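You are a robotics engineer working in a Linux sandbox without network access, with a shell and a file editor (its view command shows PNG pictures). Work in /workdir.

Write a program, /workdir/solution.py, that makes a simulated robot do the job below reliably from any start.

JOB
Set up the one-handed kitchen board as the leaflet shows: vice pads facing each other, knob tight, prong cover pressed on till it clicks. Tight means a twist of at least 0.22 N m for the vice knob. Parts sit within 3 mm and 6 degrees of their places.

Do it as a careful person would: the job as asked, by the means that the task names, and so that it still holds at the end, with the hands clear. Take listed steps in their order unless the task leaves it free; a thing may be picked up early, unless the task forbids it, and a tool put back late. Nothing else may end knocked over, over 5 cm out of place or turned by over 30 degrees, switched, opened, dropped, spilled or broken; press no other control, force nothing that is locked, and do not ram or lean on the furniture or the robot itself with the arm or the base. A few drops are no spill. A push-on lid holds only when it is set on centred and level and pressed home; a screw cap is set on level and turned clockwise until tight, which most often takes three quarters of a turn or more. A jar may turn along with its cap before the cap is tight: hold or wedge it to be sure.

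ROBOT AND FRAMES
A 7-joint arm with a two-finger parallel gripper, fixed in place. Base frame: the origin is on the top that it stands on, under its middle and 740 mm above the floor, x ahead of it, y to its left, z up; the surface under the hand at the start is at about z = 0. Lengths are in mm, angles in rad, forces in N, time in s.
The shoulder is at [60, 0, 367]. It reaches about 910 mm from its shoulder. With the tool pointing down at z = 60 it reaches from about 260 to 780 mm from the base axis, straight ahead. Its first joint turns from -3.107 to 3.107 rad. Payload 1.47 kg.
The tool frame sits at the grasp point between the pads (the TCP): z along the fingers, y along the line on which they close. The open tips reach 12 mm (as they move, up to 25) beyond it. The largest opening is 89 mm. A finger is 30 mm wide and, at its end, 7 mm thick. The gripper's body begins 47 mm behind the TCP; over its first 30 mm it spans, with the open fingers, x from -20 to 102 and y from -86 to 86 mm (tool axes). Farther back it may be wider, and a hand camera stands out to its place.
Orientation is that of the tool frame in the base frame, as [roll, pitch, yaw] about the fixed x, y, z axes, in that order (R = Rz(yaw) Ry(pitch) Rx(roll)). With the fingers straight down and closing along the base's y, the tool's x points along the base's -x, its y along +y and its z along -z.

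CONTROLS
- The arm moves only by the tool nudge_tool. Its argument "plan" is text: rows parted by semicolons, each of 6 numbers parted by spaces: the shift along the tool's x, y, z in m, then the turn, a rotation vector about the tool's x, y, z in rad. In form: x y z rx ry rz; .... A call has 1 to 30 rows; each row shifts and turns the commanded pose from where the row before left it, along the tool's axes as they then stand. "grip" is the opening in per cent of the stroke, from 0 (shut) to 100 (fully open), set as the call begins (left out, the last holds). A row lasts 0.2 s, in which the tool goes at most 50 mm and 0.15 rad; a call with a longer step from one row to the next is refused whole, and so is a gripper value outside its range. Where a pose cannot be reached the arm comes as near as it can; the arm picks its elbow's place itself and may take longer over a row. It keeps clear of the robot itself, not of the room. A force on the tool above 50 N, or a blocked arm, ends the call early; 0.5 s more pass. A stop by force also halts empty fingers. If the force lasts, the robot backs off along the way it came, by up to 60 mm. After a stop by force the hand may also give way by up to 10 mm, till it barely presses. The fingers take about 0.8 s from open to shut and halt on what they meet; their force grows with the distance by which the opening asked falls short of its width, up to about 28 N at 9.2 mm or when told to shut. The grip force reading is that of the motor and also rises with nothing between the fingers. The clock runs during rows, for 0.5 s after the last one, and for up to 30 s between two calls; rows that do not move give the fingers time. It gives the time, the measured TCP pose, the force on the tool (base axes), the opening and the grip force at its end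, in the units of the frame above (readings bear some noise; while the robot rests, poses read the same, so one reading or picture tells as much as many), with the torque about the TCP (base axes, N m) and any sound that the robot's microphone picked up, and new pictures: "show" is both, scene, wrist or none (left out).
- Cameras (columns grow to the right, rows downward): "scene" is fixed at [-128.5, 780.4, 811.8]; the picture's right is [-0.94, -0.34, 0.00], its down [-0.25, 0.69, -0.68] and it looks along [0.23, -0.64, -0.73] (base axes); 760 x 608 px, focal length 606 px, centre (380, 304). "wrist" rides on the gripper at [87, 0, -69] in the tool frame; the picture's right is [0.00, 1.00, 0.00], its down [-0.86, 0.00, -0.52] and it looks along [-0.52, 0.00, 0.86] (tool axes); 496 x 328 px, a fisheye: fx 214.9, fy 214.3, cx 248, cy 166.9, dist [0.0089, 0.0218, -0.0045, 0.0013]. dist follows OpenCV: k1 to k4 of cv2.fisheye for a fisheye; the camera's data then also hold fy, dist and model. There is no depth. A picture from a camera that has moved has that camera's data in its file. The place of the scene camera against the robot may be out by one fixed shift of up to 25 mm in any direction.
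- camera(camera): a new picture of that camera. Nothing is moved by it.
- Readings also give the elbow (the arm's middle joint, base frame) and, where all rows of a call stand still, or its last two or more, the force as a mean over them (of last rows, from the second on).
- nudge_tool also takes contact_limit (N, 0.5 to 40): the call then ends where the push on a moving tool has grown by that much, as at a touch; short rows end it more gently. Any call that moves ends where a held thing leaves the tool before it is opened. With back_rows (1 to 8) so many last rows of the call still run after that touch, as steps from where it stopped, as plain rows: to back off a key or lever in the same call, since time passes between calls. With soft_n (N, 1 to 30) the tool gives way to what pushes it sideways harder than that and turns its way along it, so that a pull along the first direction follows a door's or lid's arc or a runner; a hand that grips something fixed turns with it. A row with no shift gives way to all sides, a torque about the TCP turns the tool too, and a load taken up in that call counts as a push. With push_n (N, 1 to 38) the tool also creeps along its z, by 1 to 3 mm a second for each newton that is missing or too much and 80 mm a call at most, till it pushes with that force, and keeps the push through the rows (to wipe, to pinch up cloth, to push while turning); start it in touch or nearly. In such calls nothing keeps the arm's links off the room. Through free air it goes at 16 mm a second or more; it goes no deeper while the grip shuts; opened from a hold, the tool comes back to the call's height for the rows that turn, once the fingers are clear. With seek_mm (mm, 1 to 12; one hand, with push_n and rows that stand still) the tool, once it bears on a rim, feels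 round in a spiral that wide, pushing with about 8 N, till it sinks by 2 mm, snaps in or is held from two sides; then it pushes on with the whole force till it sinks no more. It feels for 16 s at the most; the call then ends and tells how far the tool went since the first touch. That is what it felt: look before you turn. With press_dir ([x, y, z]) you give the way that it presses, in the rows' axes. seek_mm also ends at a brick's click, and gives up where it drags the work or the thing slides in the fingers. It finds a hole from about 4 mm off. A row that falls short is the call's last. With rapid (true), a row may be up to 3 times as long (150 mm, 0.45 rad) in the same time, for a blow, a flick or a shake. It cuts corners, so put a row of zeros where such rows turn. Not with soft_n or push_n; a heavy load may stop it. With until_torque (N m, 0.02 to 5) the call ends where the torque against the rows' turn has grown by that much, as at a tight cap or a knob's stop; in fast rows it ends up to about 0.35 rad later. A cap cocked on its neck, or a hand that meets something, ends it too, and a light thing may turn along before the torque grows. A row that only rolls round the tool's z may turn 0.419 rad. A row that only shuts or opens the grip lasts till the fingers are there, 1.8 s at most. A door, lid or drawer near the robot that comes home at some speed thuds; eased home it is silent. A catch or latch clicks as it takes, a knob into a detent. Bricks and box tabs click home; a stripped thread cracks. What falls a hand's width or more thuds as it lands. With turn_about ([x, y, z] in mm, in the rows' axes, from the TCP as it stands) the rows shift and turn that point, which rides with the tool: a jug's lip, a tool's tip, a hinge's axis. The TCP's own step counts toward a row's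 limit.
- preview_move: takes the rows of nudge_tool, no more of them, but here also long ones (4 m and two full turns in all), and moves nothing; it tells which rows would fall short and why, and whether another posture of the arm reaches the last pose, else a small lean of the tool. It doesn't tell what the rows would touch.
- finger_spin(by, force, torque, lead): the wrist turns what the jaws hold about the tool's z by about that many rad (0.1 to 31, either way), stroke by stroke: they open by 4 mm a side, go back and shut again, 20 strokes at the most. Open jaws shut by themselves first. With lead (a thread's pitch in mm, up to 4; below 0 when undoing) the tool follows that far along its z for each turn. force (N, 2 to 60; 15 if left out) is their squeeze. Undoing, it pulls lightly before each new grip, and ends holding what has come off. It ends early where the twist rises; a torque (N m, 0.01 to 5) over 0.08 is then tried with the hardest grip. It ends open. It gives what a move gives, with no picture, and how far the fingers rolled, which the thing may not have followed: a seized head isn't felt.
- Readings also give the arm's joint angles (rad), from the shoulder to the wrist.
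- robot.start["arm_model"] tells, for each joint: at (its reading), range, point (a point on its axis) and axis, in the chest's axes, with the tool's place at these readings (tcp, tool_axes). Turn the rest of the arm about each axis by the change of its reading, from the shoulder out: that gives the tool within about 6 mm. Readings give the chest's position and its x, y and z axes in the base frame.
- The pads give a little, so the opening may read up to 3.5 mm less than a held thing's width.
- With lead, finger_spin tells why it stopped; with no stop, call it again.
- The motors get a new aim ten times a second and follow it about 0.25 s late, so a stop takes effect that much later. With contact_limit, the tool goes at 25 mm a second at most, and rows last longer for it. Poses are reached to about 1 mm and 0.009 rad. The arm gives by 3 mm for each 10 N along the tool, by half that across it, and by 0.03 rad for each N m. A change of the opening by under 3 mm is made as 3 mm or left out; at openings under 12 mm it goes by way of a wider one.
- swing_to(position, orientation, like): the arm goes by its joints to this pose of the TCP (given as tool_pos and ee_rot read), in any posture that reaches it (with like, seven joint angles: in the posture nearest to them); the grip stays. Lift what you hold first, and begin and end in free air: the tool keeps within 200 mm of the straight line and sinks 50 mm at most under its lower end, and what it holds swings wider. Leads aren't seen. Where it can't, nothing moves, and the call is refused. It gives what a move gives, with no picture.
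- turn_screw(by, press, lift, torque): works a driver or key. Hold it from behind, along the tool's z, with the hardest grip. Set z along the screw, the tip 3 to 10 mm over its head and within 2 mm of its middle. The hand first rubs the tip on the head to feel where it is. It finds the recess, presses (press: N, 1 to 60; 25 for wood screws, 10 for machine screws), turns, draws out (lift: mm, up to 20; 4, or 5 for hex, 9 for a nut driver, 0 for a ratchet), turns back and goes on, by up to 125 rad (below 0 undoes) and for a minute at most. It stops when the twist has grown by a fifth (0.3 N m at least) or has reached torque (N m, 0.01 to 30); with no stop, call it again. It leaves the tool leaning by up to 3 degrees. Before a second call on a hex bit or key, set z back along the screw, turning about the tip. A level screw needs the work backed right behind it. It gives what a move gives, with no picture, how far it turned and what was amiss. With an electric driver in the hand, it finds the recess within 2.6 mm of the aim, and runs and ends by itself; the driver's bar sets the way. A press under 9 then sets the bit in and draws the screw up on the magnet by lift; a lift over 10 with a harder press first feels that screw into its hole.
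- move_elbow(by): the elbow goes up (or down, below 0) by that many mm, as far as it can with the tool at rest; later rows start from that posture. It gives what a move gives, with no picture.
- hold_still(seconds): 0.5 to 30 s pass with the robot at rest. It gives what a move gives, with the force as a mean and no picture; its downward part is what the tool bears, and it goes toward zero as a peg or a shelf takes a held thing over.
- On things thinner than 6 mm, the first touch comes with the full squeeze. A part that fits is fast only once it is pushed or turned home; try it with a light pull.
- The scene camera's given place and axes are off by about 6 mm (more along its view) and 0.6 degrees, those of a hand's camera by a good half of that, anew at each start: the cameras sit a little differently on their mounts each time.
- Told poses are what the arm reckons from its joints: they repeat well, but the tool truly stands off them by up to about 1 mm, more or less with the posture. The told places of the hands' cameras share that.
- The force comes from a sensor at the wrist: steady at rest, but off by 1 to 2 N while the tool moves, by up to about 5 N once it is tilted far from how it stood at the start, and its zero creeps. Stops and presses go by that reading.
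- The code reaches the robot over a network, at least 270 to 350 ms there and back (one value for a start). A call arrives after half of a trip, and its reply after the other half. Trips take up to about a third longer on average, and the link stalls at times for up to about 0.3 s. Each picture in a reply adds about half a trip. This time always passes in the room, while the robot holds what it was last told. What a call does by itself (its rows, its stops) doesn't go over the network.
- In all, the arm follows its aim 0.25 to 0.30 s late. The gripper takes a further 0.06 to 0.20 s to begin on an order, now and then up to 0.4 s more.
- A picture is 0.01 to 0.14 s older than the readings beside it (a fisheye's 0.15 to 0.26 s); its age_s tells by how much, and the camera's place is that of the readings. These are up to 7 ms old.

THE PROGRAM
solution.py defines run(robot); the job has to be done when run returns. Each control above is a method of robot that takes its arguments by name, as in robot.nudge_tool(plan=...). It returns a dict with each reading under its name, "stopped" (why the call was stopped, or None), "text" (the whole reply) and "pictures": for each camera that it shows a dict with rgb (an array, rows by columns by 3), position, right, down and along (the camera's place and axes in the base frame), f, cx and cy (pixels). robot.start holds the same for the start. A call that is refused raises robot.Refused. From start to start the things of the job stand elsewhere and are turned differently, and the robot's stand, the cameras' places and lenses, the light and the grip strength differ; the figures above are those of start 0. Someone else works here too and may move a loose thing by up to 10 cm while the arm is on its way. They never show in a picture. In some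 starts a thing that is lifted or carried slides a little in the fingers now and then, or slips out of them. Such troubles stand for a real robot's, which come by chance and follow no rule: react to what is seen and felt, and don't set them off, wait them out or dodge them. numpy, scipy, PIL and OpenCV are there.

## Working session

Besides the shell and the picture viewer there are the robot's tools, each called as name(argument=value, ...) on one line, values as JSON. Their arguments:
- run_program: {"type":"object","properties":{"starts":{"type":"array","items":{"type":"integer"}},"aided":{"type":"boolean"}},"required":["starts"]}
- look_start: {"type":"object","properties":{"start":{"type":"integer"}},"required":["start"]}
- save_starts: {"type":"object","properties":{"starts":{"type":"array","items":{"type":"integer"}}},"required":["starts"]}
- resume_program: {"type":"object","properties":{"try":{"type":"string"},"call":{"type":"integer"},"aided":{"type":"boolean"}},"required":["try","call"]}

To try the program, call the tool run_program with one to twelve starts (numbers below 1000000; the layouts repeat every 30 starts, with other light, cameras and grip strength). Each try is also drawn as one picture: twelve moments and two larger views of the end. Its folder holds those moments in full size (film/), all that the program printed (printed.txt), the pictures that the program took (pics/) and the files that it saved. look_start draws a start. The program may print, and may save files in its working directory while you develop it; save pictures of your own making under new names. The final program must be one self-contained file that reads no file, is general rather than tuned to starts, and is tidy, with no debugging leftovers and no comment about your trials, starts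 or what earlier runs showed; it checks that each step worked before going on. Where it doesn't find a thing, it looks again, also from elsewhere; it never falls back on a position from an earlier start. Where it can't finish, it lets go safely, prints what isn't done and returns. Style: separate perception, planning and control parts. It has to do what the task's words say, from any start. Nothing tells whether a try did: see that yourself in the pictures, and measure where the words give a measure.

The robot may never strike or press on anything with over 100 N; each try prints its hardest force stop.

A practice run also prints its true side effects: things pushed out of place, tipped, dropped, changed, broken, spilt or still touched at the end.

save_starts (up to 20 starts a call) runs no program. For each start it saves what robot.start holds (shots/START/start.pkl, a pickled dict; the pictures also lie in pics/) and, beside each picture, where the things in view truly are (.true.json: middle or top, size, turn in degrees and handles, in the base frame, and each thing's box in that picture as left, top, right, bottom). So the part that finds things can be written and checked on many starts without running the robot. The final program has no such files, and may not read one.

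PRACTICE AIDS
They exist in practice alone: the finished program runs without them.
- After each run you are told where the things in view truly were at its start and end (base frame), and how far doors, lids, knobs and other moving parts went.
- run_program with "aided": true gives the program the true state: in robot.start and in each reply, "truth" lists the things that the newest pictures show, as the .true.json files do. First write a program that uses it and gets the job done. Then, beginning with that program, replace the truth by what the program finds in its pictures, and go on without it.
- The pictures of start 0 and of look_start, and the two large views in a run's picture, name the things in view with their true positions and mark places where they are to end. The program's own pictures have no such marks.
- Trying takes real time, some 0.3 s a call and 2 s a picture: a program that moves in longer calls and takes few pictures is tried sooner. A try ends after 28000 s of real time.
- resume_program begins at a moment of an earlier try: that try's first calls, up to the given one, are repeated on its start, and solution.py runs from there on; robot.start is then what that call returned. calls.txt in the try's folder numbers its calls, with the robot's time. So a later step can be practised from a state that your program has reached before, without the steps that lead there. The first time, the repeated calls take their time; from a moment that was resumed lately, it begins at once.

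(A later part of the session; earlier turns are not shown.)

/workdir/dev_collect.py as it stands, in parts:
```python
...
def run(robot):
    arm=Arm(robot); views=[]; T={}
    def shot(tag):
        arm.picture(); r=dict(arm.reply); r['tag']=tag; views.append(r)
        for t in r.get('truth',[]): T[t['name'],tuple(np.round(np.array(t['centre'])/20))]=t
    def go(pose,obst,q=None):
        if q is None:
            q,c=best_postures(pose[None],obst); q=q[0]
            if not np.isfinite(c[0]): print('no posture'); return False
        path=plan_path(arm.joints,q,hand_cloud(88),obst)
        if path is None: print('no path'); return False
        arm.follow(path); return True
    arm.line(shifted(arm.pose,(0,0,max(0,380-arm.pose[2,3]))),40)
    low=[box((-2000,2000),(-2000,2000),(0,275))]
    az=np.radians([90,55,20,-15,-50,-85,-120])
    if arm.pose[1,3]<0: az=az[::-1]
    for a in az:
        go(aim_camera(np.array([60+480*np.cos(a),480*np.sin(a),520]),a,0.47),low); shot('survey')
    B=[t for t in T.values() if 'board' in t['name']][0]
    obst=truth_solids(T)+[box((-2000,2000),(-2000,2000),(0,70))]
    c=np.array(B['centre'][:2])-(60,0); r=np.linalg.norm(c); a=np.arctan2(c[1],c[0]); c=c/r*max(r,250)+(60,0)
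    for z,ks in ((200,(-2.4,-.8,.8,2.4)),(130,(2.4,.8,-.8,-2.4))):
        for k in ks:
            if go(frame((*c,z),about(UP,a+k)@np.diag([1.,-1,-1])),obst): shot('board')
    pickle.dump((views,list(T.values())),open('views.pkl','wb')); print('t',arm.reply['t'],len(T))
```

View /workdir/v/a.png

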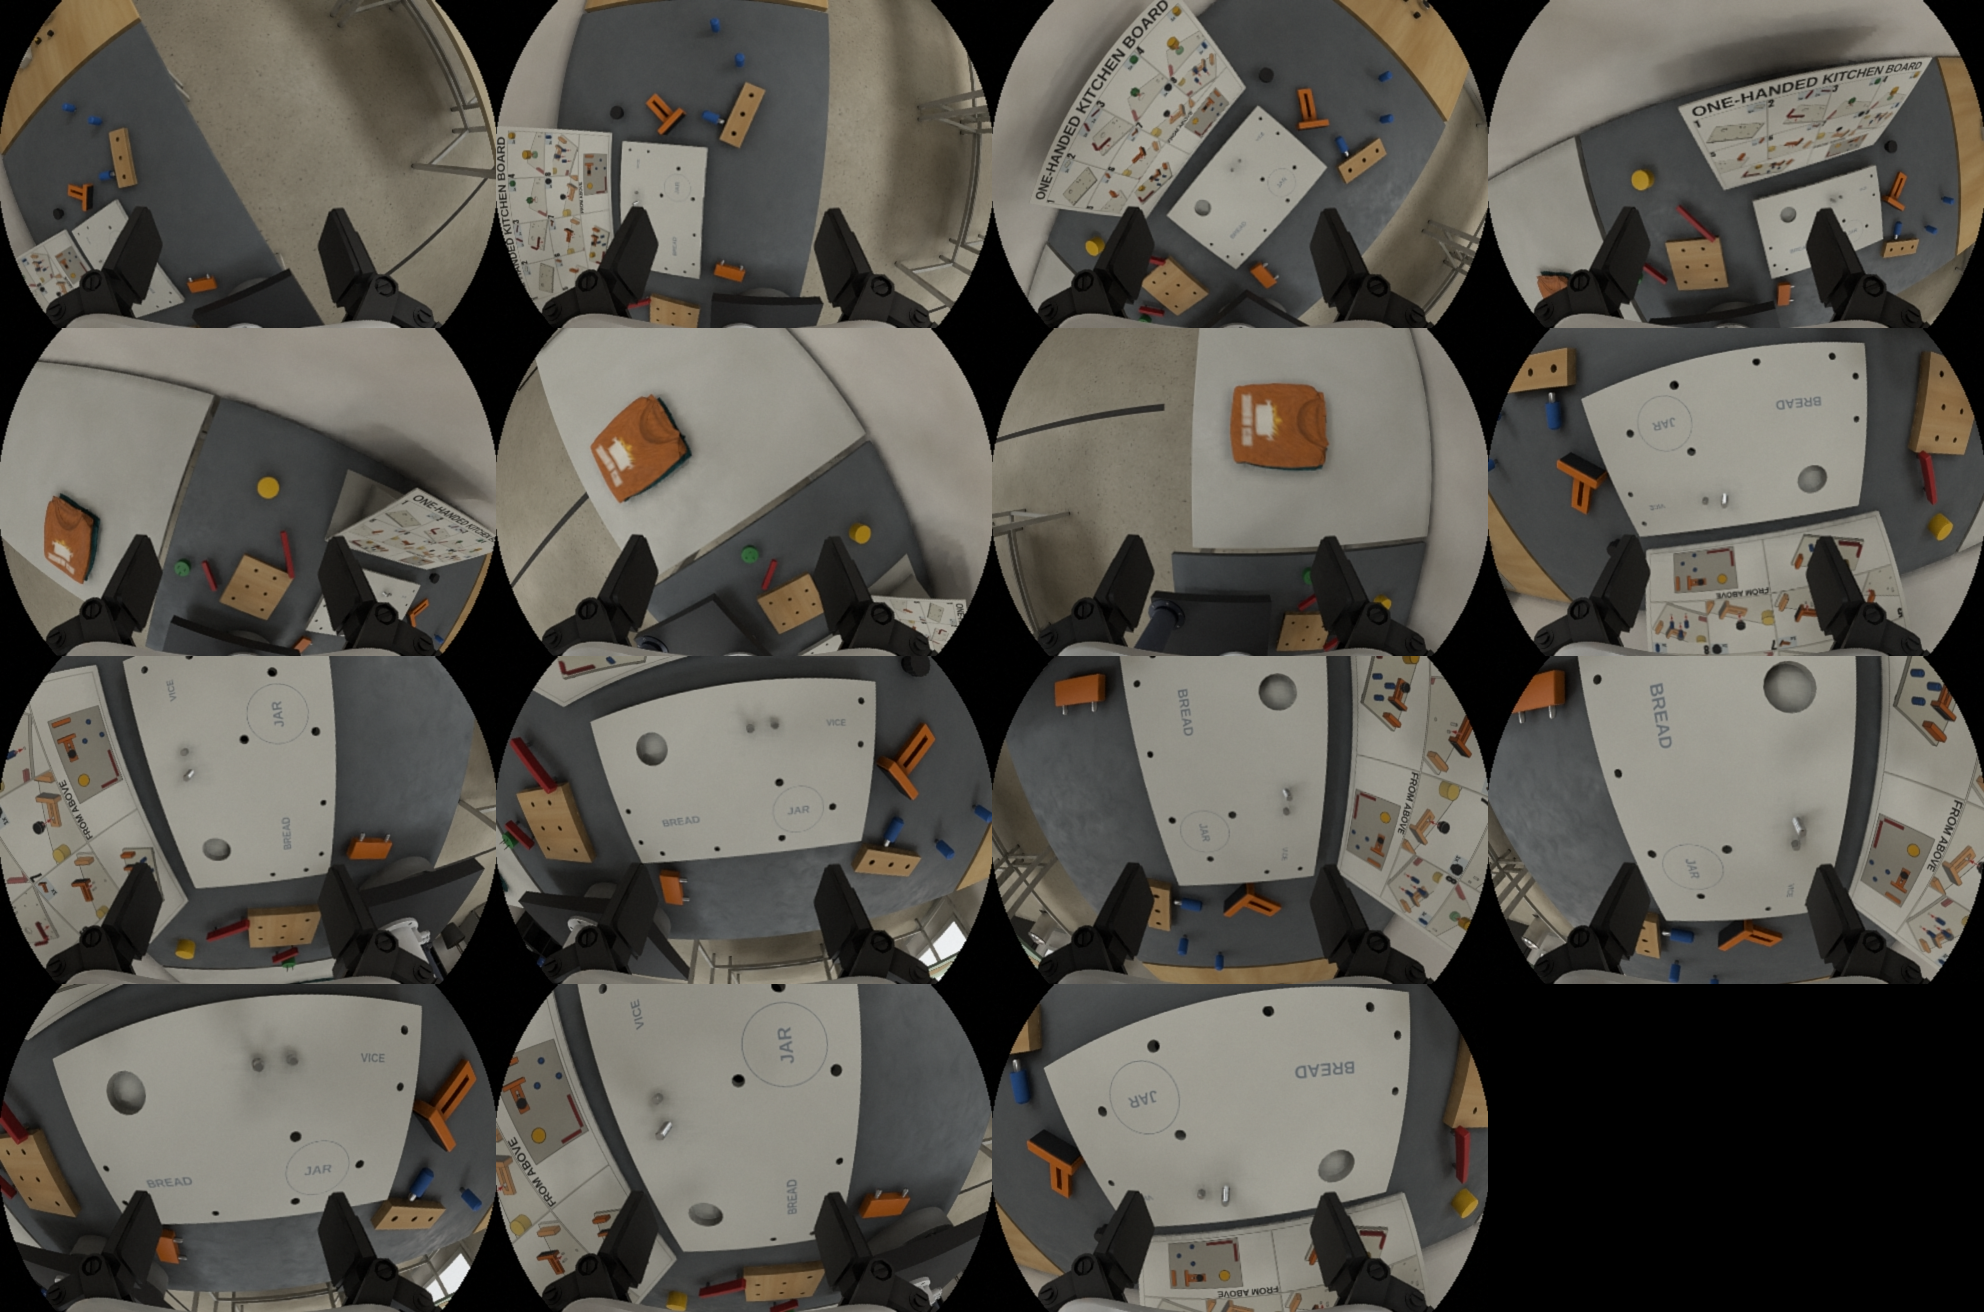

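run_program(starts=[0,4,5,6,9,10,13,16,17,18,19,20], aided=true)

```text
start 0: the program crashed; ended at 31 s after 18 calls; force stops 0; side effects: none; picture: runs/015_start0/film.png
truly, at the start (base frame, mm): long bread guard middle [17.0, 284.0, 17.0], turned -58.0 degrees; short bread guard middle [77.0, 408.0, 17.0], turned -53.0 degrees; prong holder middle [219.0, 472.0, 23.0], turned -157.0 degrees; fixed vice jaw middle [427.0, 376.0, 10.0], turned 93.0 degrees; sliding vice jaw middle [282.0, -291.0, 17.0], turned 80.0 degrees; jar peg middle [318.0, -382.0, 27.0], turned -17.0 degrees; jar peg middle [5.0, -276.0, 27.0], turned -101.0 degrees; jar peg middle [309.0, -176.0, 27.0], turned 95.0 degrees; prong cover middle [129.0, 540.0, 19.0], turned 157.0 degrees; vice knob middle [367.0, -194.0, 14.0], turned 4.0 degrees; parts block middle [215.0, 340.0, 10.0], turned -90.0 degrees; one-handed kitchen board middle [240.0, 40.0, 26.0], turned -90.0 degrees; leaflet middle [503.0, 92.0, 133.0], turned -91.0 degrees
truly, at the end (base frame, mm): long bread guard middle [17.0, 284.0, 17.0], turned -58.0 degrees; short bread guard middle [77.0, 408.0, 17.0], turned -53.0 degrees; prong holder middle [219.0, 472.0, 23.0], turned -157.0 degrees; fixed vice jaw middle [427.0, 376.0, 10.0], turned 93.0 degrees; sliding vice jaw middle [282.0, -291.0, 17.0], turned 80.0 degrees; jar peg middle [318.0, -382.0, 27.0], turned -17.0 degrees; jar peg middle [5.0, -276.0, 27.0], turned -101.0 degrees; jar peg middle [309.0, -176.0, 27.0], turned 95.0 degrees; prong cover middle [129.0, 540.0, 19.0], turned 157.0 degrees; vice knob middle [367.0, -194.0, 14.0], turned 4.0 degrees
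Traceback (most recent call last):
  File "solution.py", line 524, in run
    B=[t for t in T.values() if 'board' in t['name']][0]
      ~~~~~~~~~~~~~~~~~~~~~~~~~~~~~~~~~~~~~~~~~~~~~~~^^^
IndexError: list index out of range

start 4: the program ran to its end; ended at 71 s after 40 calls; force stops 0; side effects: none; picture: runs/015_start4/film.png
truly, at the start (base frame, mm): long bread guard middle [222.0, 409.0, 17.0], turned 102.0 degrees; short bread guard middle [383.0, 197.0, 17.0], turned 72.0 degrees; prong holder middle [410.0, 283.0, 23.0], turned 34.0 degrees; fixed vice jaw middle [432.0, -75.0, 10.0], turned -91.0 degrees; sliding vice jaw middle [483.0, -439.0, 17.0], turned 133.0 degrees; jar peg middle [231.0, -335.0, 27.0], turned -54.0 degrees; jar peg middle [111.0, -380.0, 11.0], turned 7.0 degrees; jar peg middle [354.0, -585.0, 27.0], turned -179.0 degrees; prong cover middle [24.0, 334.0, 19.0], turned 51.0 degrees; vice knob middle [179.0, -467.0, 14.0], turned 118.0 degrees; parts block middle [265.0, 190.0, 10.0], turned -90.0 degrees; leaflet middle [573.0, -112.0, 133.0], turned -90.0 degrees
truly, at the end (base frame, mm): long bread guard middle [222.0, 409.0, 17.0], turned 102.0 degrees; short bread guard middle [383.0, 197.0, 17.0], turned 72.0 degrees; prong holder middle [410.0, 283.0, 23.0], turned 34.0 degrees; fixed vice jaw middle [432.0, -75.0, 10.0], turned -91.0 degrees; sliding vice jaw middle [483.0, -439.0, 17.0], turned 133.0 degrees; jar peg middle [231.0, -335.0, 27.0], turned -54.0 degrees; jar peg middle [111.0, -380.0, 11.0], turned 7.0 degrees; jar peg middle [354.0, -585.0, 27.0], turned -179.0 degrees; prong cover middle [24.0, 334.0, 19.0], turned 51.0 degrees; vice knob middle [179.0, -467.0,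 14.0], turned 118.0 degrees; one-handed kitchen board middle [290.0, -110.0, 26.0], turned -90.0 degrees; parts block middle [100.0, -270.0, 10.0], turned -86.0 degrees; leaflet middle [573.0, -112.0, 133.0], turned -90.0 degrees; parts block middle [265.0, 190.0, 10.0], turned -90.0 degrees
t 70.7 14

start 5: the program ran to its end; ended at 68 s after 38 calls; force stops 0; side effects: none; picture: runs/015_start5/film.png
truly, at the start (base frame, mm): long bread guard middle [692.0, 190.0, 17.0], turned -133.0 degrees; short bread guard middle [719.0, 310.0, 17.0], turned -168.0 degrees; prong holder middle [320.0, 282.0, 23.0], turned -80.0 degrees; fixed vice jaw middle [527.0, 346.0, 10.0], turned 144.0 degrees; sliding vice jaw middle [266.0, -251.0, 17.0], turned -145.0 degrees; jar peg middle [98.0, -255.0, 27.0], turned -98.0 degrees; jar peg middle [315.0, -336.0, 27.0], turned 60.0 degrees; jar peg middle [27.0, -216.0, 27.0], turned -56.0 degrees; prong cover middle [803.0, 184.0, 19.0], turned -86.0 degrees; vice knob middle [154.0, -281.0, 14.0], turned 101.0 degrees; leaflet middle [582.0, -176.0, 133.0], turned -132.0 degrees; one-handed kitchen board middle [410.0, 0.0, 26.0], turned -135.0 degrees; parts block middle [156.0, -148.0, 10.0], turned -135.0 degrees
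truly, at the end (base frame, mm): long bread guard middle [692.0, 190.0, 17.0], turned -133.0 degrees; short bread guard middle [719.0, 310.0, 17.0], turned -168.0 degrees; prong holder middle [320.0, 282.0, 23.0], turned -80.0 degrees; fixed vice jaw middle [527.0, 346.0, 10.0], turned 144.0 degrees; sliding vice jaw middle [266.0, -251.0, 17.0], turned -145.0 degrees; jar peg middle [98.0, -255.0, 27.0], turned -98.0 degrees; jar peg middle [27.0, -216.0, 27.0], turned -56.0 degrees; prong cover middle [803.0, 184.0, 19.0], turned -86.0 degrees; vice knob middle [154.0, -281.0, 14.0], turned 101.0 degrees; one-handed kitchen board middle [410.0, 0.0, 26.0], turned -135.0 degrees; leaflet middle [582.0, -176.0, 133.0], turned -132.0 degrees; parts block middle [156.0, -148.0, 10.0], turned -135.0 degrees; parts block middle [604.0, 230.0, 10.0], turned -135.0 degrees
t 67.4 14

start 6: the program ran to its end; ended at 71 s after 40 calls; force stops 0; side effects: none; picture: runs/015_start6/film.png
truly, at the start (base frame, mm): long bread guard middle [616.0, -425.0, 17.0], turned -56.0 degrees; short bread guard middle [689.0, -79.0, 17.0], turned -99.0 degrees; prong holder middle [734.0, -368.0, 23.0], turned 173.0 degrees; fixed vice jaw middle [826.0, -210.0, 10.0], turned 65.0 degrees; sliding vice jaw middle [4.0, -373.0, 17.0], turned -48.0 degrees; jar peg middle [-9.0, -272.0, 27.0], turned -105.0 degrees; jar peg middle [61.0, -279.0, 27.0], turned 7.0 degrees; jar peg middle [-94.0, -298.0, 27.0], turned -62.0 degrees; prong cover middle [444.0, -92.0, 19.0], turned -122.0 degrees; vice knob middle [-130.0, -239.0, 14.0], turned -57.0 degrees; parts block middle [590.0, -265.0, 10.0], turned 180.0 degrees
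truly, at the end (base frame, mm): long bread guard middle [616.0, -425.0, 17.0], turned -56.0 degrees; short bread guard middle [689.0, -79.0, 17.0], turned -99.0 degrees; prong holder middle [734.0, -368.0, 23.0], turned 173.0 degrees; fixed vice jaw middle [826.0, -210.0, 10.0], turned 65.0 degrees; sliding vice jaw middle [4.0, -373.0, 17.0], turned -48.0 degrees; jar peg middle [-9.0, -272.0, 27.0], turned -105.0 degrees; jar peg middle [61.0, -279.0, 27.0], turned 7.0 degrees; jar peg middle [-94.0, -298.0, 27.0], turned -62.0 degrees; prong cover middle [444.0, -92.0, 19.0], turned -122.0 degrees; vice knob middle [-130.0, -239.0, 14.0], turned -57.0 degrees; one-handed kitchen board middle [290.0, -290.0, 26.0], turned 180.0 degrees; leaflet middle [299.0, -537.0, 133.0], turned 176.0 degrees; parts block middle [5.0, -215.0, 10.0], turned 180.0 degrees; parts block middle [590.0, -265.0, 10.0], turned 180.0 degrees
t 70.8 14

start 9: the program crashed; ended at 32 s after 18 calls; force stops 0; side effects: none; picture: runs/015_start9/film.png
truly, at the start (base frame, mm): long bread guard middle [87.0, 393.0, 20.0], turned -21.0 degrees; short bread guard middle [474.0, 440.0, 17.0], turned 72.0 degrees; prong holder middle [94.0, 681.0, 23.0], turned 1.0 degrees; fixed vice jaw middle [321.0, 439.0, 10.0], turned -95.0 degrees; sliding vice jaw middle [371.0, -248.0, 17.0], turned 99.0 degrees; jar peg middle [284.0, -341.0, 27.0], turned -109.0 degrees; jar peg middle [243.0, -211.0, 27.0], turned -134.0 degrees; jar peg middle [109.0, -246.0, 27.0], turned -40.0 degrees; prong cover middle [264.0, 606.0, 19.0], turned -54.0 degrees; vice knob middle [269.0, -280.0, 14.0], turned 180.0 degrees; leaflet middle [506.0, 158.0, 133.0], turned -92.0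 degrees; one-handed kitchen board middle [240.0, 140.0, 26.0], turned -90.0 degrees
truly, at the end (base frame, mm): long bread guard middle [87.0, 393.0, 20.0], turned -21.0 degrees; short bread guard middle [474.0, 440.0, 17.0], turned 72.0 degrees; prong holder middle [94.0, 681.0, 23.0], turned 1.0 degrees; fixed vice jaw middle [321.0, 439.0, 10.0], turned -95.0 degrees; sliding vice jaw middle [371.0, -248.0, 17.0], turned 99.0 degrees; jar peg middle [284.0, -341.0, 27.0], turned -109.0 degrees; jar peg middle [243.0, -211.0, 27.0], turned -134.0 degrees; jar peg middle [109.0, -246.0, 27.0], turned -40.0 degrees; prong cover middle [264.0, 606.0, 19.0], turned -54.0 degrees; vice knob middle [269.0, -280.0, 14.0], turned 180.0 degrees
Traceback (most recent call last):
  File "solution.py", line 524, in run
    B=[t for t in T.values() if 'board' in t['name']][0]
      ~~~~~~~~~~~~~~~~~~~~~~~~~~~~~~~~~~~~~~~~~~~~~~~^^^
IndexError: list index out of range

start 10: the program crashed; ended at 33 s after 18 calls; force stops 0; side effects: none; picture: runs/015_start10/film.png
truly, at the start (base frame, mm): long bread guard middle [375.0, 287.0, 17.0], turned 102.0 degrees; short bread guard middle [46.0, 247.0, 20.0], turned 9.0 degrees; prong holder middle [161.0, 451.0, 23.0], turned 77.0 degrees; fixed vice jaw middle [69.0, 430.0, 10.0], turned -164.0 degrees; sliding vice jaw middle [328.0, -204.0, 17.0], turned -90.0 degrees; jar peg middle [423.0, -171.0, 27.0], turned 9.0 degrees; jar peg middle [300.0, -329.0, 27.0], turned -133.0 degrees; jar peg middle [430.0, -246.0, 27.0], turned -52.0 degrees; prong cover middle [326.0, 505.0, 19.0], turned 121.0 degrees; leaflet middle [569.0, 40.0, 133.0], turned -90.0 degrees; parts block middle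 [146.0, 303.0, 10.0], turned -83.0 degrees
truly, at the end (base frame, mm): long bread guard middle [375.0, 287.0, 17.0], turned 102.0 degrees; short bread guard middle [46.0, 247.0, 20.0], turned 9.0 degrees; prong holder middle [161.0, 451.0, 23.0], turned 77.0 degrees; fixed vice jaw middle [69.0, 430.0, 10.0], turned -164.0 degrees; sliding vice jaw middle [328.0, -204.0, 17.0], turned -90.0 degrees; jar peg middle [423.0, -171.0, 27.0], turned 9.0 degrees; jar peg middle [300.0, -329.0, 27.0], turned -133.0 degrees; jar peg middle [430.0, -246.0, 27.0], turned -52.0 degrees; prong cover middle [326.0, 505.0, 19.0], turned 121.0 degrees; vice knob middle [200.0, -374.0, 14.0], turned 122.0 degrees
Traceback (most recent call last):
  File "solution.py", line 524, in run
    B=[t for t in T.values() if 'board' in t['name']][0]
      ~~~~~~~~~~~~~~~~~~~~~~~~~~~~~~~~~~~~~~~~~~~~~~~^^^
IndexError: list index out of range

start 13: the program ran to its end; ended at 70 s after 40 calls; force stops 0; side effects: none; picture: runs/015_start13/film.png
truly, at the start (base frame, mm): long bread guard middle [216.0, 598.0, 17.0], turned 119.0 degrees; short bread guard middle [387.0, 384.0, 6.0], turned 116.0 degrees; prong holder middle [72.0, 267.0, 23.0], turned -63.0 degrees; fixed vice jaw middle [443.0, 486.0, 10.0], turned 56.0 degrees; sliding vice jaw middle [396.0, -218.0, 17.0], turned 83.0 degrees; jar peg middle [314.0, -111.0, 27.0], turned 29.0 degrees; jar peg middle [421.0, -130.0, 27.0], turned 97.0 degrees; prong cover middle [62.0, 485.0, 19.0], turned 24.0 degrees; vice knob middle [286.0, -213.0, 14.0], turned 2.0 degrees; parts block middle [287.0, 364.0, 10.0], turned -86.0 degrees; one-handed kitchen board middle [290.0, 90.0, 26.0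], turned -90.0 degrees; leaflet middle [565.0, 61.0, 133.0], turned -90.0 degrees
truly, at the end (base frame, mm): long bread guard middle [216.0, 598.0, 17.0], turned 119.0 degrees; short bread guard middle [387.0, 384.0, 6.0], turned 116.0 degrees; prong holder middle [72.0, 267.0, 23.0], turned -63.0 degrees; fixed vice jaw middle [443.0, 486.0, 10.0], turned 56.0 degrees; sliding vice jaw middle [396.0, -218.0, 17.0], turned 83.0 degrees; jar peg middle [314.0, -111.0, 27.0], turned 29.0 degrees; jar peg middle [421.0, -130.0, 27.0], turned 97.0 degrees; prong cover middle [62.0, 485.0, 19.0], turned 24.0 degrees; vice knob middle [286.0, -213.0, 14.0], turned 2.0 degrees; one-handed kitchen board middle [290.0, 90.0, 26.0], turned -90.0 degrees; leaflet middle [565.0, 61.0, 133.0], turned -90.0 degrees; parts block middle [287.0, 364.0, 10.0], turned -86.0 degrees; parts block middle [215.0, -195.0, 10.0], turned -90.0 degrees
t 69.4 14

start 16: the program crashed; ended at 32 s after 18 calls; force stops 0; side effects: none; picture: runs/015_start16/film.png
truly, at the start (base frame, mm): long bread guard middle [109.0, 344.0, 20.0], turned 12.0 degrees; short bread guard middle [453.0, 422.0, 17.0], turned -57.0 degrees; prong holder middle [231.0, 530.0, 23.0], turned 50.0 degrees; fixed vice jaw middle [43.0, 467.0, 10.0], turned -163.0 degrees; sliding vice jaw middle [403.0, -262.0, 17.0], turned 143.0 degrees; jar peg middle [63.0, -273.0, 27.0], turned 169.0 degrees; jar peg middle [166.0, -457.0, 27.0], turned 161.0 degrees; jar peg middle [230.0, -361.0, 27.0], turned 0.0 degrees; prong cover middle [31.0, 241.0, 19.0], turned -63.0 degrees; vice knob middle [246.0, -190.0, 14.0], turned 81.0 degrees; leaflet middle [480.0, 121.0, 133.0],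 turned -87.0 degrees; one-handed kitchen board middle [240.0, 40.0, 26.0], turned -90.0 degrees
truly, at the end (base frame, mm): long bread guard middle [109.0, 344.0, 20.0], turned 12.0 degrees; short bread guard middle [453.0, 422.0, 17.0], turned -57.0 degrees; prong holder middle [231.0, 530.0, 23.0], turned 50.0 degrees; fixed vice jaw middle [43.0, 467.0, 10.0], turned -163.0 degrees; sliding vice jaw middle [403.0, -262.0, 17.0], turned 143.0 degrees; jar peg middle [63.0, -273.0, 27.0], turned 169.0 degrees; jar peg middle [166.0, -457.0, 27.0], turned 161.0 degrees; jar peg middle [230.0, -361.0, 27.0], turned 0.0 degrees; prong cover middle [31.0, 241.0, 19.0], turned -63.0 degrees; vice knob middle [246.0, -190.0, 14.0], turned 81.0 degrees
Traceback (most recent call last):
  File "solution.py", line 524, in run
    B=[t for t in T.values() if 'board' in t['name']][0]
      ~~~~~~~~~~~~~~~~~~~~~~~~~~~~~~~~~~~~~~~~~~~~~~~^^^
IndexError: list index out of range

start 17: the program ran to its end; ended at 74 s after 39 calls; force stops 0; side effects: none; picture: runs/015_start17/film.png
truly, at the start (base frame, mm): long bread guard middle [476.0, 382.0, 17.0], turned 62.0 degrees; short bread guard middle [806.0, 155.0, 17.0], turned 160.0 degrees; prong holder middle [788.0, 339.0, 23.0], turned 5.0 degrees; fixed vice jaw middle [623.0, 392.0, 10.0], turned -30.0 degrees; sliding vice jaw middle [65.0, -265.0, 17.0], turned 162.0 degrees; jar peg middle [200.0, 60.0, 27.0], turned -172.0 degrees; jar peg middle [176.0, -250.0, 27.0], turned 84.0 degrees; jar peg middle [369.0, -254.0, 27.0], turned -70.0 degrees; prong cover middle [657.0, 183.0, 19.0], turned 48.0 degrees; vice knob middle [350.0, -186.0, 14.0], turned 82.0 degrees; parts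 block middle [581.0, 282.0, 10.0], turned -136.0 degrees; one-handed kitchen board middle [410.0, 71.0, 26.0], turned -135.0 degrees
truly, at the end (base frame, mm): long bread guard middle [476.0, 382.0, 17.0], turned 62.0 degrees; short bread guard middle [806.0, 155.0, 17.0], turned 160.0 degrees; prong holder middle [788.0, 339.0, 23.0], turned 5.0 degrees; fixed vice jaw middle [623.0, 392.0, 10.0], turned -30.0 degrees; sliding vice jaw middle [65.0, -265.0, 17.0], turned 162.0 degrees; jar peg middle [200.0, 60.0, 27.0], turned -172.0 degrees; jar peg middle [176.0, -250.0, 27.0], turned 84.0 degrees; jar peg middle [369.0, -254.0, 27.0], turned -70.0 degrees; prong cover middle [657.0, 183.0, 19.0], turned 48.0 degrees; one-handed kitchen board middle [410.0, 71.0, 26.0], turned -135.0 degrees; leaflet middle [615.0, -91.0, 133.0], turned -137.0 degrees; parts block middle [581.0, 282.0, 10.0], turned -136.0 degrees; parts block middle [156.0, -78.0, 10.0], turned -135.0 degrees
t 73.2 14

start 18: the program ran to its end; ended at 72 s after 39 calls; force stops 0; side effects: none; picture: runs/015_start18/film.png
truly, at the start (base frame, mm): long bread guard middle [286.0, 179.0, 17.0], turned 31.0 degrees; short bread guard middle [544.0, 314.0, 17.0], turned -64.0 degrees; prong holder middle [387.0, 303.0, 23.0], turned -59.0 degrees; fixed vice jaw middle [613.0, 148.0, 10.0], turned -164.0 degrees; sliding vice jaw middle [78.0, -399.0, 17.0], turned 75.0 degrees; jar peg middle [348.0, -269.0, 27.0], turned -161.0 degrees; jar peg middle [241.0, -375.0, 27.0], turned 139.0 degrees; prong cover middle [588.0, -59.0, 19.0], turned 32.0 degrees; vice knob middle [137.0, -307.0, 14.0], turned 96.0 degrees; leaflet middle [468.0, -342.0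, 133.0], turned -136.0 degrees; one-handed kitchen board middle [269.0, -141.0, 26.0], turned -135.0 degrees
truly, at the end (base frame, mm): long bread guard middle [286.0, 179.0, 17.0], turned 31.0 degrees; short bread guard middle [544.0, 314.0, 17.0], turned -64.0 degrees; prong holder middle [387.0, 303.0, 23.0], turned -59.0 degrees; fixed vice jaw middle [613.0, 148.0, 10.0], turned -164.0 degrees; sliding vice jaw middle [78.0, -399.0, 17.0], turned 75.0 degrees; jar peg middle [348.0, -269.0, 27.0], turned -161.0 degrees; jar peg middle [241.0, -375.0, 27.0], turned 139.0 degrees; prong cover middle [588.0, -59.0, 19.0], turned 32.0 degrees; vice knob middle [137.0, -307.0, 14.0], turned 96.0 degrees; one-handed kitchen board middle [269.0, -141.0, 26.0], turned -135.0 degrees; leaflet middle [468.0, -342.0, 133.0], turned -136.0 degrees; parts block middle [14.0, -290.0, 10.0], turned -135.0 degrees; parts block middle [463.0, 89.0, 10.0], turned -135.0 degrees
t 71.7 14

start 19: the program ran to its end; ended at 72 s after 39 calls; force stops 0; side effects: none; picture: runs/015_start19/film.png
truly, at the start (base frame, mm): long bread guard middle [126.0, 421.0, 20.0], turned 136.0 degrees; short bread guard middle [449.0, 478.0, 17.0], turned 128.0 degrees; prong holder middle [105.0, 266.0, 23.0], turned 100.0 degrees; fixed vice jaw middle [133.0, 654.0, 10.0], turned 137.0 degrees; sliding vice jaw middle [390.0, -205.0, 17.0], turned 119.0 degrees; jar peg middle [430.0, 25.0, 27.0], turned -99.0 degrees; jar peg middle [286.0, -115.0, 27.0], turned 34.0 degrees; prong cover middle [379.0, 646.0, 19.0], turned -3.0 degrees; vice knob middle [384.0, -101.0, 14.0], turned -109.0 degrees; parts block middle [241.0, 442.0, 10.0], turned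 -94.0 degrees
truly, at the end (base frame, mm): long bread guard middle [126.0, 421.0, 20.0], turned 136.0 degrees; short bread guard middle [449.0, 478.0, 17.0], turned 128.0 degrees; prong holder middle [105.0, 266.0, 23.0], turned 100.0 degrees; fixed vice jaw middle [133.0, 654.0, 10.0], turned 137.0 degrees; sliding vice jaw middle [390.0, -205.0, 17.0], turned 119.0 degrees; jar peg middle [430.0, 25.0, 27.0], turned -99.0 degrees; jar peg middle [286.0, -115.0, 27.0], turned 34.0 degrees; prong cover middle [379.0, 646.0, 19.0], turned -3.0 degrees; vice knob middle [384.0, -101.0, 14.0], turned -109.0 degrees; one-handed kitchen board middle [290.0, 140.0, 26.0], turned -90.0 degrees; leaflet middle [565.0, 69.0, 133.0], turned -91.0 degrees; parts block middle [215.0, -145.0, 10.0], turned -90.0 degrees; parts block middle [241.0, 442.0, 10.0], turned -94.0 degrees
t 71.4 14

start 20: the program ran to its end; ended at 68 s after 40 calls; force stops 0; side effects: none; picture: runs/015_start20/film.png
truly, at the start (base frame, mm): long bread guard middle [437.0, 173.0, 17.0], turned 89.0 degrees; short bread guard middle [362.0, 397.0, 6.0], turned 62.0 degrees; prong holder middle [469.0, 419.0, 23.0], turned 142.0 degrees; fixed vice jaw middle [300.0, 549.0, 10.0], turned -169.0 degrees; sliding vice jaw middle [439.0, -263.0, 17.0], turned 141.0 degrees; jar peg middle [211.0, -276.0, 11.0], turned -144.0 degrees; jar peg middle [428.0, -25.0, 27.0], turned -8.0 degrees; jar peg middle [412.0, -142.0, 27.0], turned -104.0 degrees; prong cover middle [54.0, 428.0, 19.0], turned 111.0 degrees; vice knob middle [269.0, -159.0, 14.0], turned 112.0 degrees; parts block middle [259.0, 368.0, 10.0], turned -82.0 degrees; one-handed kitchen board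 middle [290.0, 90.0, 26.0], turned -90.0 degrees
truly, at the end (base frame, mm): long bread guard middle [437.0, 173.0, 17.0], turned 89.0 degrees; short bread guard middle [362.0, 397.0, 6.0], turned 62.0 degrees; prong holder middle [469.0, 419.0, 23.0], turned 142.0 degrees; fixed vice jaw middle [300.0, 549.0, 10.0], turned -169.0 degrees; sliding vice jaw middle [439.0, -263.0, 17.0], turned 141.0 degrees; jar peg middle [211.0, -276.0, 11.0], turned -144.0 degrees; jar peg middle [428.0, -25.0, 27.0], turned -8.0 degrees; jar peg middle [412.0, -142.0, 27.0], turned -104.0 degrees; prong cover middle [54.0, 428.0, 19.0], turned 111.0 degrees; vice knob middle [269.0, -159.0, 14.0], turned 112.0 degrees; one-handed kitchen board middle [290.0, 90.0, 26.0], turned -90.0 degrees; leaflet middle [562.0, 91.0, 133.0], turned -90.0 degrees; parts block middle [259.0, 368.0, 10.0], turned -82.0 degrees; parts block middle [140.0, -186.0, 10.0], turned -57.0 degrees
t 68.2 14
```

```bash
cd /workdir && python - <<'E'
s=open('dev_collect.py').read()
s=s.replace("az=np.radians([90,55,20,-15,-50,-85,-120])","az=np.radians(np.linspace(95,-125,11))")
s=s.replace("for a in az:\n","for i,a in enumerate(az):\n").replace("a,0.47),low)","a,(0.55,0.1)[i%2]),low)")
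s=s.replace("B=[t for t in T.values() if 'board' in t['name']][0]","B=([t for t in T.values() if 'board' in t['name']]+[dict(centre=[240,40,26])])[0]")
s=s.replace("for z,ks in ((200,(-2.4,-.8,.8,2.4)),(130,(2.4,.8,-.8,-2.4))):","for z,ks in ((200,(-2.4,-.8,.8,2.4)),(150,(2.4,.8,-.8,-2.4))):")
open('dev_collect.py','w').write(s)
E
cat src/a_geometry.py src/b_robot.py src/f_motion.py src/h_arm.py dev_collect.py > solution.py
```

```text
(no output)
```

run_program(starts=[0,9,10,16,21,22,29,12], aided=true)

```text
start 0: the program ran to its end; ended at 72 s after 43 calls; force stops 0; side effects: none; picture: runs/016_start0/film.png
truly, at the start (base frame, mm): long bread guard middle [17.0, 284.0, 17.0], turned -58.0 degrees; short bread guard middle [77.0, 408.0, 17.0], turned -53.0 degrees; prong holder middle [219.0, 472.0, 23.0], turned -157.0 degrees; fixed vice jaw middle [427.0, 376.0, 10.0], turned 93.0 degrees; sliding vice jaw middle [282.0, -291.0, 17.0], turned 80.0 degrees; jar peg middle [318.0, -382.0, 27.0], turned -17.0 degrees; jar peg middle [5.0, -276.0, 27.0], turned -101.0 degrees; jar peg middle [309.0, -176.0, 27.0], turned 95.0 degrees; prong cover middle [129.0, 540.0, 19.0], turned 157.0 degrees; vice knob middle [367.0, -194.0, 14.0], turned 4.0 degrees; parts block middle [215.0, 340.0, 10.0], turned -90.0 degrees; one-handed kitchen board middle [240.0, 40.0, 26.0], turned -90.0 degrees; leaflet middle [503.0, 92.0, 133.0], turned -91.0 degrees
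truly, at the end (base frame, mm): long bread guard middle [17.0, 284.0, 17.0], turned -58.0 degrees; short bread guard middle [77.0, 408.0, 17.0], turned -53.0 degrees; prong holder middle [219.0, 472.0, 23.0], turned -157.0 degrees; fixed vice jaw middle [427.0, 376.0, 10.0], turned 93.0 degrees; sliding vice jaw middle [282.0, -291.0, 17.0], turned 80.0 degrees; jar peg middle [318.0, -382.0, 27.0], turned -17.0 degrees; jar peg middle [5.0, -276.0, 27.0], turned -101.0 degrees; jar peg middle [309.0, -176.0, 27.0], turned 95.0 degrees; prong cover middle [129.0, 540.0, 19.0], turned 157.0 degrees; vice knob middle [367.0, -194.0, 14.0], turned 4.0 degrees; one-handed kitchen board middle [240.0, 40.0, 26.0], turned -90.0 degrees; leaflet middle [503.0, 92.0, 133.0], turned -91.0 degrees; parts block middle [215.0, 340.0, 10.0], turned -90.0 degrees; parts block middle [165.0, -245.0, 10.0], turned -90.0 degrees
no posture
no posture
no posture
no posture
no posture
t 71.9 14

start 9: the program ran to its end; ended at 75 s after 45 calls; force stops 0; side effects: none; picture: runs/016_start9/film.png
truly, at the start (base frame, mm): long bread guard middle [87.0, 393.0, 20.0], turned -21.0 degrees; short bread guard middle [474.0, 440.0, 17.0], turned 72.0 degrees; prong holder middle [94.0, 681.0, 23.0], turned 1.0 degrees; fixed vice jaw middle [321.0, 439.0, 10.0], turned -95.0 degrees; sliding vice jaw middle [371.0, -248.0, 17.0], turned 99.0 degrees; jar peg middle [284.0, -341.0, 27.0], turned -109.0 degrees; jar peg middle [243.0, -211.0, 27.0], turned -134.0 degrees; jar peg middle [109.0, -246.0, 27.0], turned -40.0 degrees; prong cover middle [264.0, 606.0, 19.0], turned -54.0 degrees; vice knob middle [269.0, -280.0, 14.0], turned 180.0 degrees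; leaflet middle [506.0, 158.0, 133.0], turned -92.0 degrees; one-handed kitchen board middle [240.0, 140.0, 26.0], turned -90.0 degrees
truly, at the end (base frame, mm): long bread guard middle [87.0, 393.0, 20.0], turned -21.0 degrees; short bread guard middle [474.0, 440.0, 17.0], turned 72.0 degrees; prong holder middle [94.0, 681.0, 23.0], turned 1.0 degrees; fixed vice jaw middle [321.0, 439.0, 10.0], turned -95.0 degrees; sliding vice jaw middle [371.0, -248.0, 17.0], turned 99.0 degrees; jar peg middle [284.0, -341.0, 27.0], turned -109.0 degrees; jar peg middle [243.0, -211.0, 27.0], turned -134.0 degrees; prong cover middle [264.0, 606.0, 19.0], turned -54.0 degrees; vice knob middle [269.0, -280.0, 14.0], turned 180.0 degrees; one-handed kitchen board middle [240.0, 140.0, 26.0], turned -90.0 degrees; leaflet middle [506.0, 158.0, 133.0], turned -92.0 degrees; parts block middle [165.0, -145.0, 10.0], turned -90.0 degrees; parts block middle [208.0, 431.0, 10.0], turned -83.0 degrees
no posture
no posture
no posture
no posture
no posture
t 74.3 14

start 10: the program ran to its end; ended at 72 s after 44 calls; force stops 0; side effects: none; picture: runs/016_start10/film.png
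truly, at the start (base frame, mm): long bread guard middle [375.0, 287.0, 17.0], turned 102.0 degrees; short bread guard middle [46.0, 247.0, 20.0], turned 9.0 degrees; prong holder middle [161.0, 451.0, 23.0], turned 77.0 degrees; fixed vice jaw middle [69.0, 430.0, 10.0], turned -164.0 degrees; sliding vice jaw middle [328.0, -204.0, 17.0], turned -90.0 degrees; jar peg middle [423.0, -171.0, 27.0], turned 9.0 degrees; jar peg middle [300.0, -329.0, 27.0], turned -133.0 degrees; jar peg middle [430.0, -246.0, 27.0], turned -52.0 degrees; prong cover middle [326.0, 505.0, 19.0], turned 121.0 degrees; leaflet middle [569.0, 40.0, 133.0], turned -90.0 degrees; parts block middle [146.0, 303.0, 10.0], turned -83.0 degrees
truly, at the end (base frame, mm): long bread guard middle [375.0, 287.0, 17.0], turned 102.0 degrees; short bread guard middle [46.0, 247.0, 20.0], turned 9.0 degrees; prong holder middle [161.0, 451.0, 23.0], turned 77.0 degrees; fixed vice jaw middle [69.0, 430.0, 10.0], turned -164.0 degrees; sliding vice jaw middle [328.0, -204.0, 17.0], turned -90.0 degrees; jar peg middle [423.0, -171.0, 27.0], turned 9.0 degrees; jar peg middle [300.0, -329.0, 27.0], turned -133.0 degrees; jar peg middle [430.0, -246.0, 27.0], turned -52.0 degrees; prong cover middle [326.0, 505.0, 19.0], turned 121.0 degrees; one-handed kitchen board middle [290.0, 40.0, 26.0], turned -90.0 degrees; leaflet middle [569.0, 40.0, 133.0], turned -90.0 degrees; parts block middle [215.0, -245.0, 10.0], turned -90.0 degrees; parts block middle [146.0, 303.0, 10.0], turned -83.0 degrees
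no posture
no posture
no posture
no posture
no posture
t 71.4 14

start 16: the program ran to its end; ended at 73 s after 44 calls; force stops 0; side effects: none; picture: runs/016_start16/film.png
truly, at the start (base frame, mm): long bread guard middle [109.0, 344.0, 20.0], turned 12.0 degrees; short bread guard middle [453.0, 422.0, 17.0], turned -57.0 degrees; prong holder middle [231.0, 530.0, 23.0], turned 50.0 degrees; fixed vice jaw middle [43.0, 467.0, 10.0], turned -163.0 degrees; sliding vice jaw middle [403.0, -262.0, 17.0], turned 143.0 degrees; jar peg middle [63.0, -273.0, 27.0], turned 169.0 degrees; jar peg middle [166.0, -457.0, 27.0], turned 161.0 degrees; jar peg middle [230.0, -361.0, 27.0], turned 0.0 degrees; prong cover middle [31.0, 241.0, 19.0], turned -63.0 degrees; vice knob middle [246.0, -190.0, 14.0], turned 81.0 degrees; leaflet middle [480.0, 121.0, 133.0], turned -87.0 degrees; one-handed kitchen board middle [240.0, 40.0, 26.0], turned -90.0 degrees
truly, at the end (base frame, mm): long bread guard middle [109.0, 344.0, 20.0], turned 12.0 degrees; short bread guard middle [453.0, 422.0, 17.0], turned -57.0 degrees; prong holder middle [231.0, 530.0, 23.0], turned 50.0 degrees; fixed vice jaw middle [43.0, 467.0, 10.0], turned -163.0 degrees; sliding vice jaw middle [403.0, -262.0, 17.0], turned 143.0 degrees; jar peg middle [63.0, -273.0, 27.0], turned 169.0 degrees; jar peg middle [166.0, -457.0, 27.0], turned 161.0 degrees; prong cover middle [31.0, 241.0, 19.0], turned -63.0 degrees; vice knob middle [246.0, -190.0, 14.0], turned 81.0 degrees; one-handed kitchen board middle [240.0, 40.0, 26.0], turned -90.0 degrees; leaflet middle [480.0, 121.0, 133.0], turned -87.0 degrees; parts block middle [241.0, 324.0, 10.0], turned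 -80.0 degrees; parts block middle [165.0, -245.0, 10.0], turned -90.0 degrees
no posture
no posture
no posture
no posture
no posture
t 72.9 14

start 21: the program ran to its end; ended at 74 s after 43 calls; force stops 0; side effects: none; picture: runs/016_start21/film.png
truly, at the start (base frame, mm): long bread guard middle [214.0, 401.0, 6.0], turned 165.0 degrees; short bread guard middle [91.0, 546.0, 17.0], turned -141.0 degrees; prong holder middle [398.0, 439.0, 23.0], turned -145.0 degrees; fixed vice jaw middle [397.0, 558.0, 10.0], turned 71.0 degrees; sliding vice jaw middle [522.0, -238.0, 17.0], turned 110.0 degrees; jar peg middle [401.0, -45.0, 27.0], turned 164.0 degrees; jar peg middle [226.0, -229.0, 27.0], turned -29.0 degrees; jar peg middle [335.0, -140.0, 27.0], turned 61.0 degrees; prong cover middle [345.0, 681.0, 19.0], turned -95.0 degrees; vice knob middle [299.0, -30.0, 14.0], turned -103.0 degrees; leaflet middle [561.0, 183.0, 133.0], turned -91.0 degrees; one-handed kitchen board middle [290.0, 190.0, 26.0], turned -90.0 degrees; parts block middle [265.0, 490.0, 10.0], turned -90.0 degrees
truly, at the end (base frame, mm): long bread guard middle [214.0, 401.0, 6.0], turned 165.0 degrees; short bread guard middle [91.0, 546.0, 17.0], turned -141.0 degrees; prong holder middle [398.0, 439.0, 23.0], turned -145.0 degrees; fixed vice jaw middle [397.0, 558.0, 10.0], turned 71.0 degrees; jar peg middle [401.0, -45.0, 27.0], turned 164.0 degrees; jar peg middle [226.0, -229.0, 27.0], turned -29.0 degrees; jar peg middle [335.0, -140.0, 27.0], turned 61.0 degrees; prong cover middle [345.0, 681.0, 19.0], turned -95.0 degrees; vice knob middle [299.0, -30.0, 14.0], turned -103.0 degrees; one-handed kitchen board middle [290.0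, 190.0, 26.0], turned -90.0 degrees; leaflet middle [561.0, 183.0, 133.0], turned -91.0 degrees; parts block middle [215.0, -95.0, 10.0], turned -90.0 degrees; parts block middle [265.0, 490.0, 10.0], turned -90.0 degrees
no posture
no posture
no posture
no posture
no posture
t 73.7 14

start 22: the program ran to its end; ended at 77 s after 45 calls; force stops 0; side effects: none; picture: runs/016_start22/film.png
truly, at the start (base frame, mm): long bread guard middle [149.0, 361.0, 6.0], turned -100.0 degrees; short bread guard middle [426.0, 385.0, 17.0], turned 14.0 degrees; prong holder middle [292.0, 582.0, 23.0], turned -123.0 degrees; fixed vice jaw middle [401.0, 622.0, 10.0], turned 150.0 degrees; sliding vice jaw middle [401.0, -219.0, 17.0], turned -75.0 degrees; jar peg middle [309.0, -232.0, 27.0], turned -39.0 degrees; jar peg middle [320.0, -142.0, 27.0], turned -30.0 degrees; prong cover middle [513.0, 465.0, 19.0], turned 126.0 degrees; vice knob middle [403.0, -339.0, 14.0], turned 61.0 degrees; parts block middle [256.0, 361.0, 10.0], turned -84.0 degrees; one-handed kitchen board middle [290.0, 90.0, 26.0], turned -90.0 degrees; leaflet middle [540.0, 131.0, 133.0], turned -97.0 degrees
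truly, at the end (base frame, mm): long bread guard middle [149.0, 361.0, 6.0], turned -100.0 degrees; short bread guard middle [426.0, 385.0, 17.0], turned 14.0 degrees; prong holder middle [292.0, 582.0, 23.0], turned -123.0 degrees; fixed vice jaw middle [401.0, 622.0, 10.0], turned 150.0 degrees; sliding vice jaw middle [401.0, -219.0, 17.0], turned -75.0 degrees; jar peg middle [309.0, -232.0, 27.0], turned -39.0 degrees; jar peg middle [320.0, -142.0, 27.0], turned -30.0 degrees; prong cover middle [513.0, 465.0, 19.0], turned 126.0 degrees; vice knob middle [403.0, -339.0, 14.0], turned 61.0 degrees; one-handed kitchen board middle [290.0, 90.0, 26.0], turned -90.0 degrees; leaflet middle [540.0, 131.0, 133.0], turned -97.0 degrees; parts block middle [256.0, 361.0, 10.0], turned -84.0 degrees; parts block middle [215.0, -195.0, 10.0], turned -90.0 degrees
no posture
no posture
no posture
no posture
no posture
t 76.4 14

start 29: the program ran to its end; ended at 66 s after 40 calls; force stops 0; side effects: none; picture: runs/016_start29/film.png
truly, at the start (base frame, mm): long bread guard middle [267.0, 242.0, 17.0], turned 15.0 degrees; short bread guard middle [509.0, 258.0, 17.0], turned 112.0 degrees; prong holder middle [449.0, 221.0, 23.0], turned -153.0 degrees; fixed vice jaw middle [558.0, -113.0, 10.0], turned -111.0 degrees; sliding vice jaw middle [90.0, -554.0, 17.0], turned -155.0 degrees; jar peg middle [-177.0, -504.0, 27.0], turned -175.0 degrees; jar peg middle [42.0, -475.0, 27.0], turned 0.0 degrees; jar peg middle [-117.0, -301.0, 27.0], turned 0.0 degrees; prong cover middle [607.0, 119.0, 19.0], turned -169.0 degrees; vice knob middle [-47.0, -550.0, 14.0], turned 34.0 degrees; leaflet middle [394.0, -341.0, 133.0], turned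 -135.0 degrees; one-handed kitchen board middle [198.0, -212.0, 26.0], turned -135.0 degrees; parts block middle [-56.0, -361.0, 10.0], turned -135.0 degrees
truly, at the end (base frame, mm): long bread guard middle [267.0, 242.0, 17.0], turned 15.0 degrees; short bread guard middle [509.0, 258.0, 17.0], turned 112.0 degrees; prong holder middle [449.0, 221.0, 23.0], turned -153.0 degrees; fixed vice jaw middle [558.0, -113.0, 10.0], turned -111.0 degrees; sliding vice jaw middle [90.0, -554.0, 17.0], turned -155.0 degrees; jar peg middle [-177.0, -504.0, 27.0], turned -175.0 degrees; jar peg middle [42.0, -475.0, 27.0], turned 0.0 degrees; jar peg middle [-117.0, -301.0, 27.0], turned 0.0 degrees; prong cover middle [607.0, 119.0, 19.0], turned -169.0 degrees; vice knob middle [-47.0, -550.0, 14.0], turned 34.0 degrees; parts block middle [392.0, 18.0, 10.0], turned -135.0 degrees; one-handed kitchen board middle [198.0, -212.0, 26.0], turned -135.0 degrees; leaflet middle [394.0, -341.0, 133.0], turned -135.0 degrees
no posture
no posture
no posture
no posture
no posture
t 66.2 14

start 12: the program ran to its end; ended at 79 s after 47 calls; force stops 0; side effects: none; picture: runs/016_start12/film.png
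truly, at the start (base frame, mm): long bread guard middle [537.0, 310.0, 17.0], turned 147.0 degrees; short bread guard middle [579.0, 24.0, 17.0], turned 148.0 degrees; prong holder middle [301.0, 215.0, 23.0], turned 21.0 degrees; fixed vice jaw middle [694.0, 242.0, 10.0], turned -94.0 degrees; sliding vice jaw middle [170.0, -346.0, 17.0], turned 165.0 degrees; jar peg middle [50.0, -176.0, 27.0], turned 52.0 degrees; jar peg middle [184.0, -226.0, 27.0], turned -148.0 degrees; jar peg middle [248.0, -453.0, 27.0], turned -16.0 degrees; prong cover middle [610.0, 351.0, 19.0], turned -169.0 degrees; one-handed kitchen board middle [339.0, -71.0, 26.0], turned -135.0 degrees; leaflet middle [606.0, -170.0, 133.0], turned -135.0 degrees; parts block middle [534.0, 159.0, 10.0], turned -135.0 degrees
truly, at the end (base frame, mm): long bread guard middle [537.0, 310.0, 17.0], turned 147.0 degrees; short bread guard middle [579.0, 24.0, 17.0], turned 148.0 degrees; prong holder middle [301.0, 215.0, 23.0], turned 21.0 degrees; fixed vice jaw middle [694.0, 242.0, 10.0], turned -94.0 degrees; sliding vice jaw middle [170.0, -346.0, 17.0], turned 165.0 degrees; jar peg middle [184.0, -226.0, 27.0], turned -148.0 degrees; prong cover middle [610.0, 351.0, 19.0], turned -169.0 degrees; one-handed kitchen board middle [339.0, -71.0, 26.0], turned -135.0 degrees; leaflet middle [606.0, -170.0, 133.0], turned -135.0 degrees; parts block middle [85.0, -219.0, 10.0], turned -135.0 degrees; parts block middle [534.0, 159.0, 10.0], turned -135.0 degrees
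no posture
no posture
no posture
no posture
no posture
t 78.2 14
```

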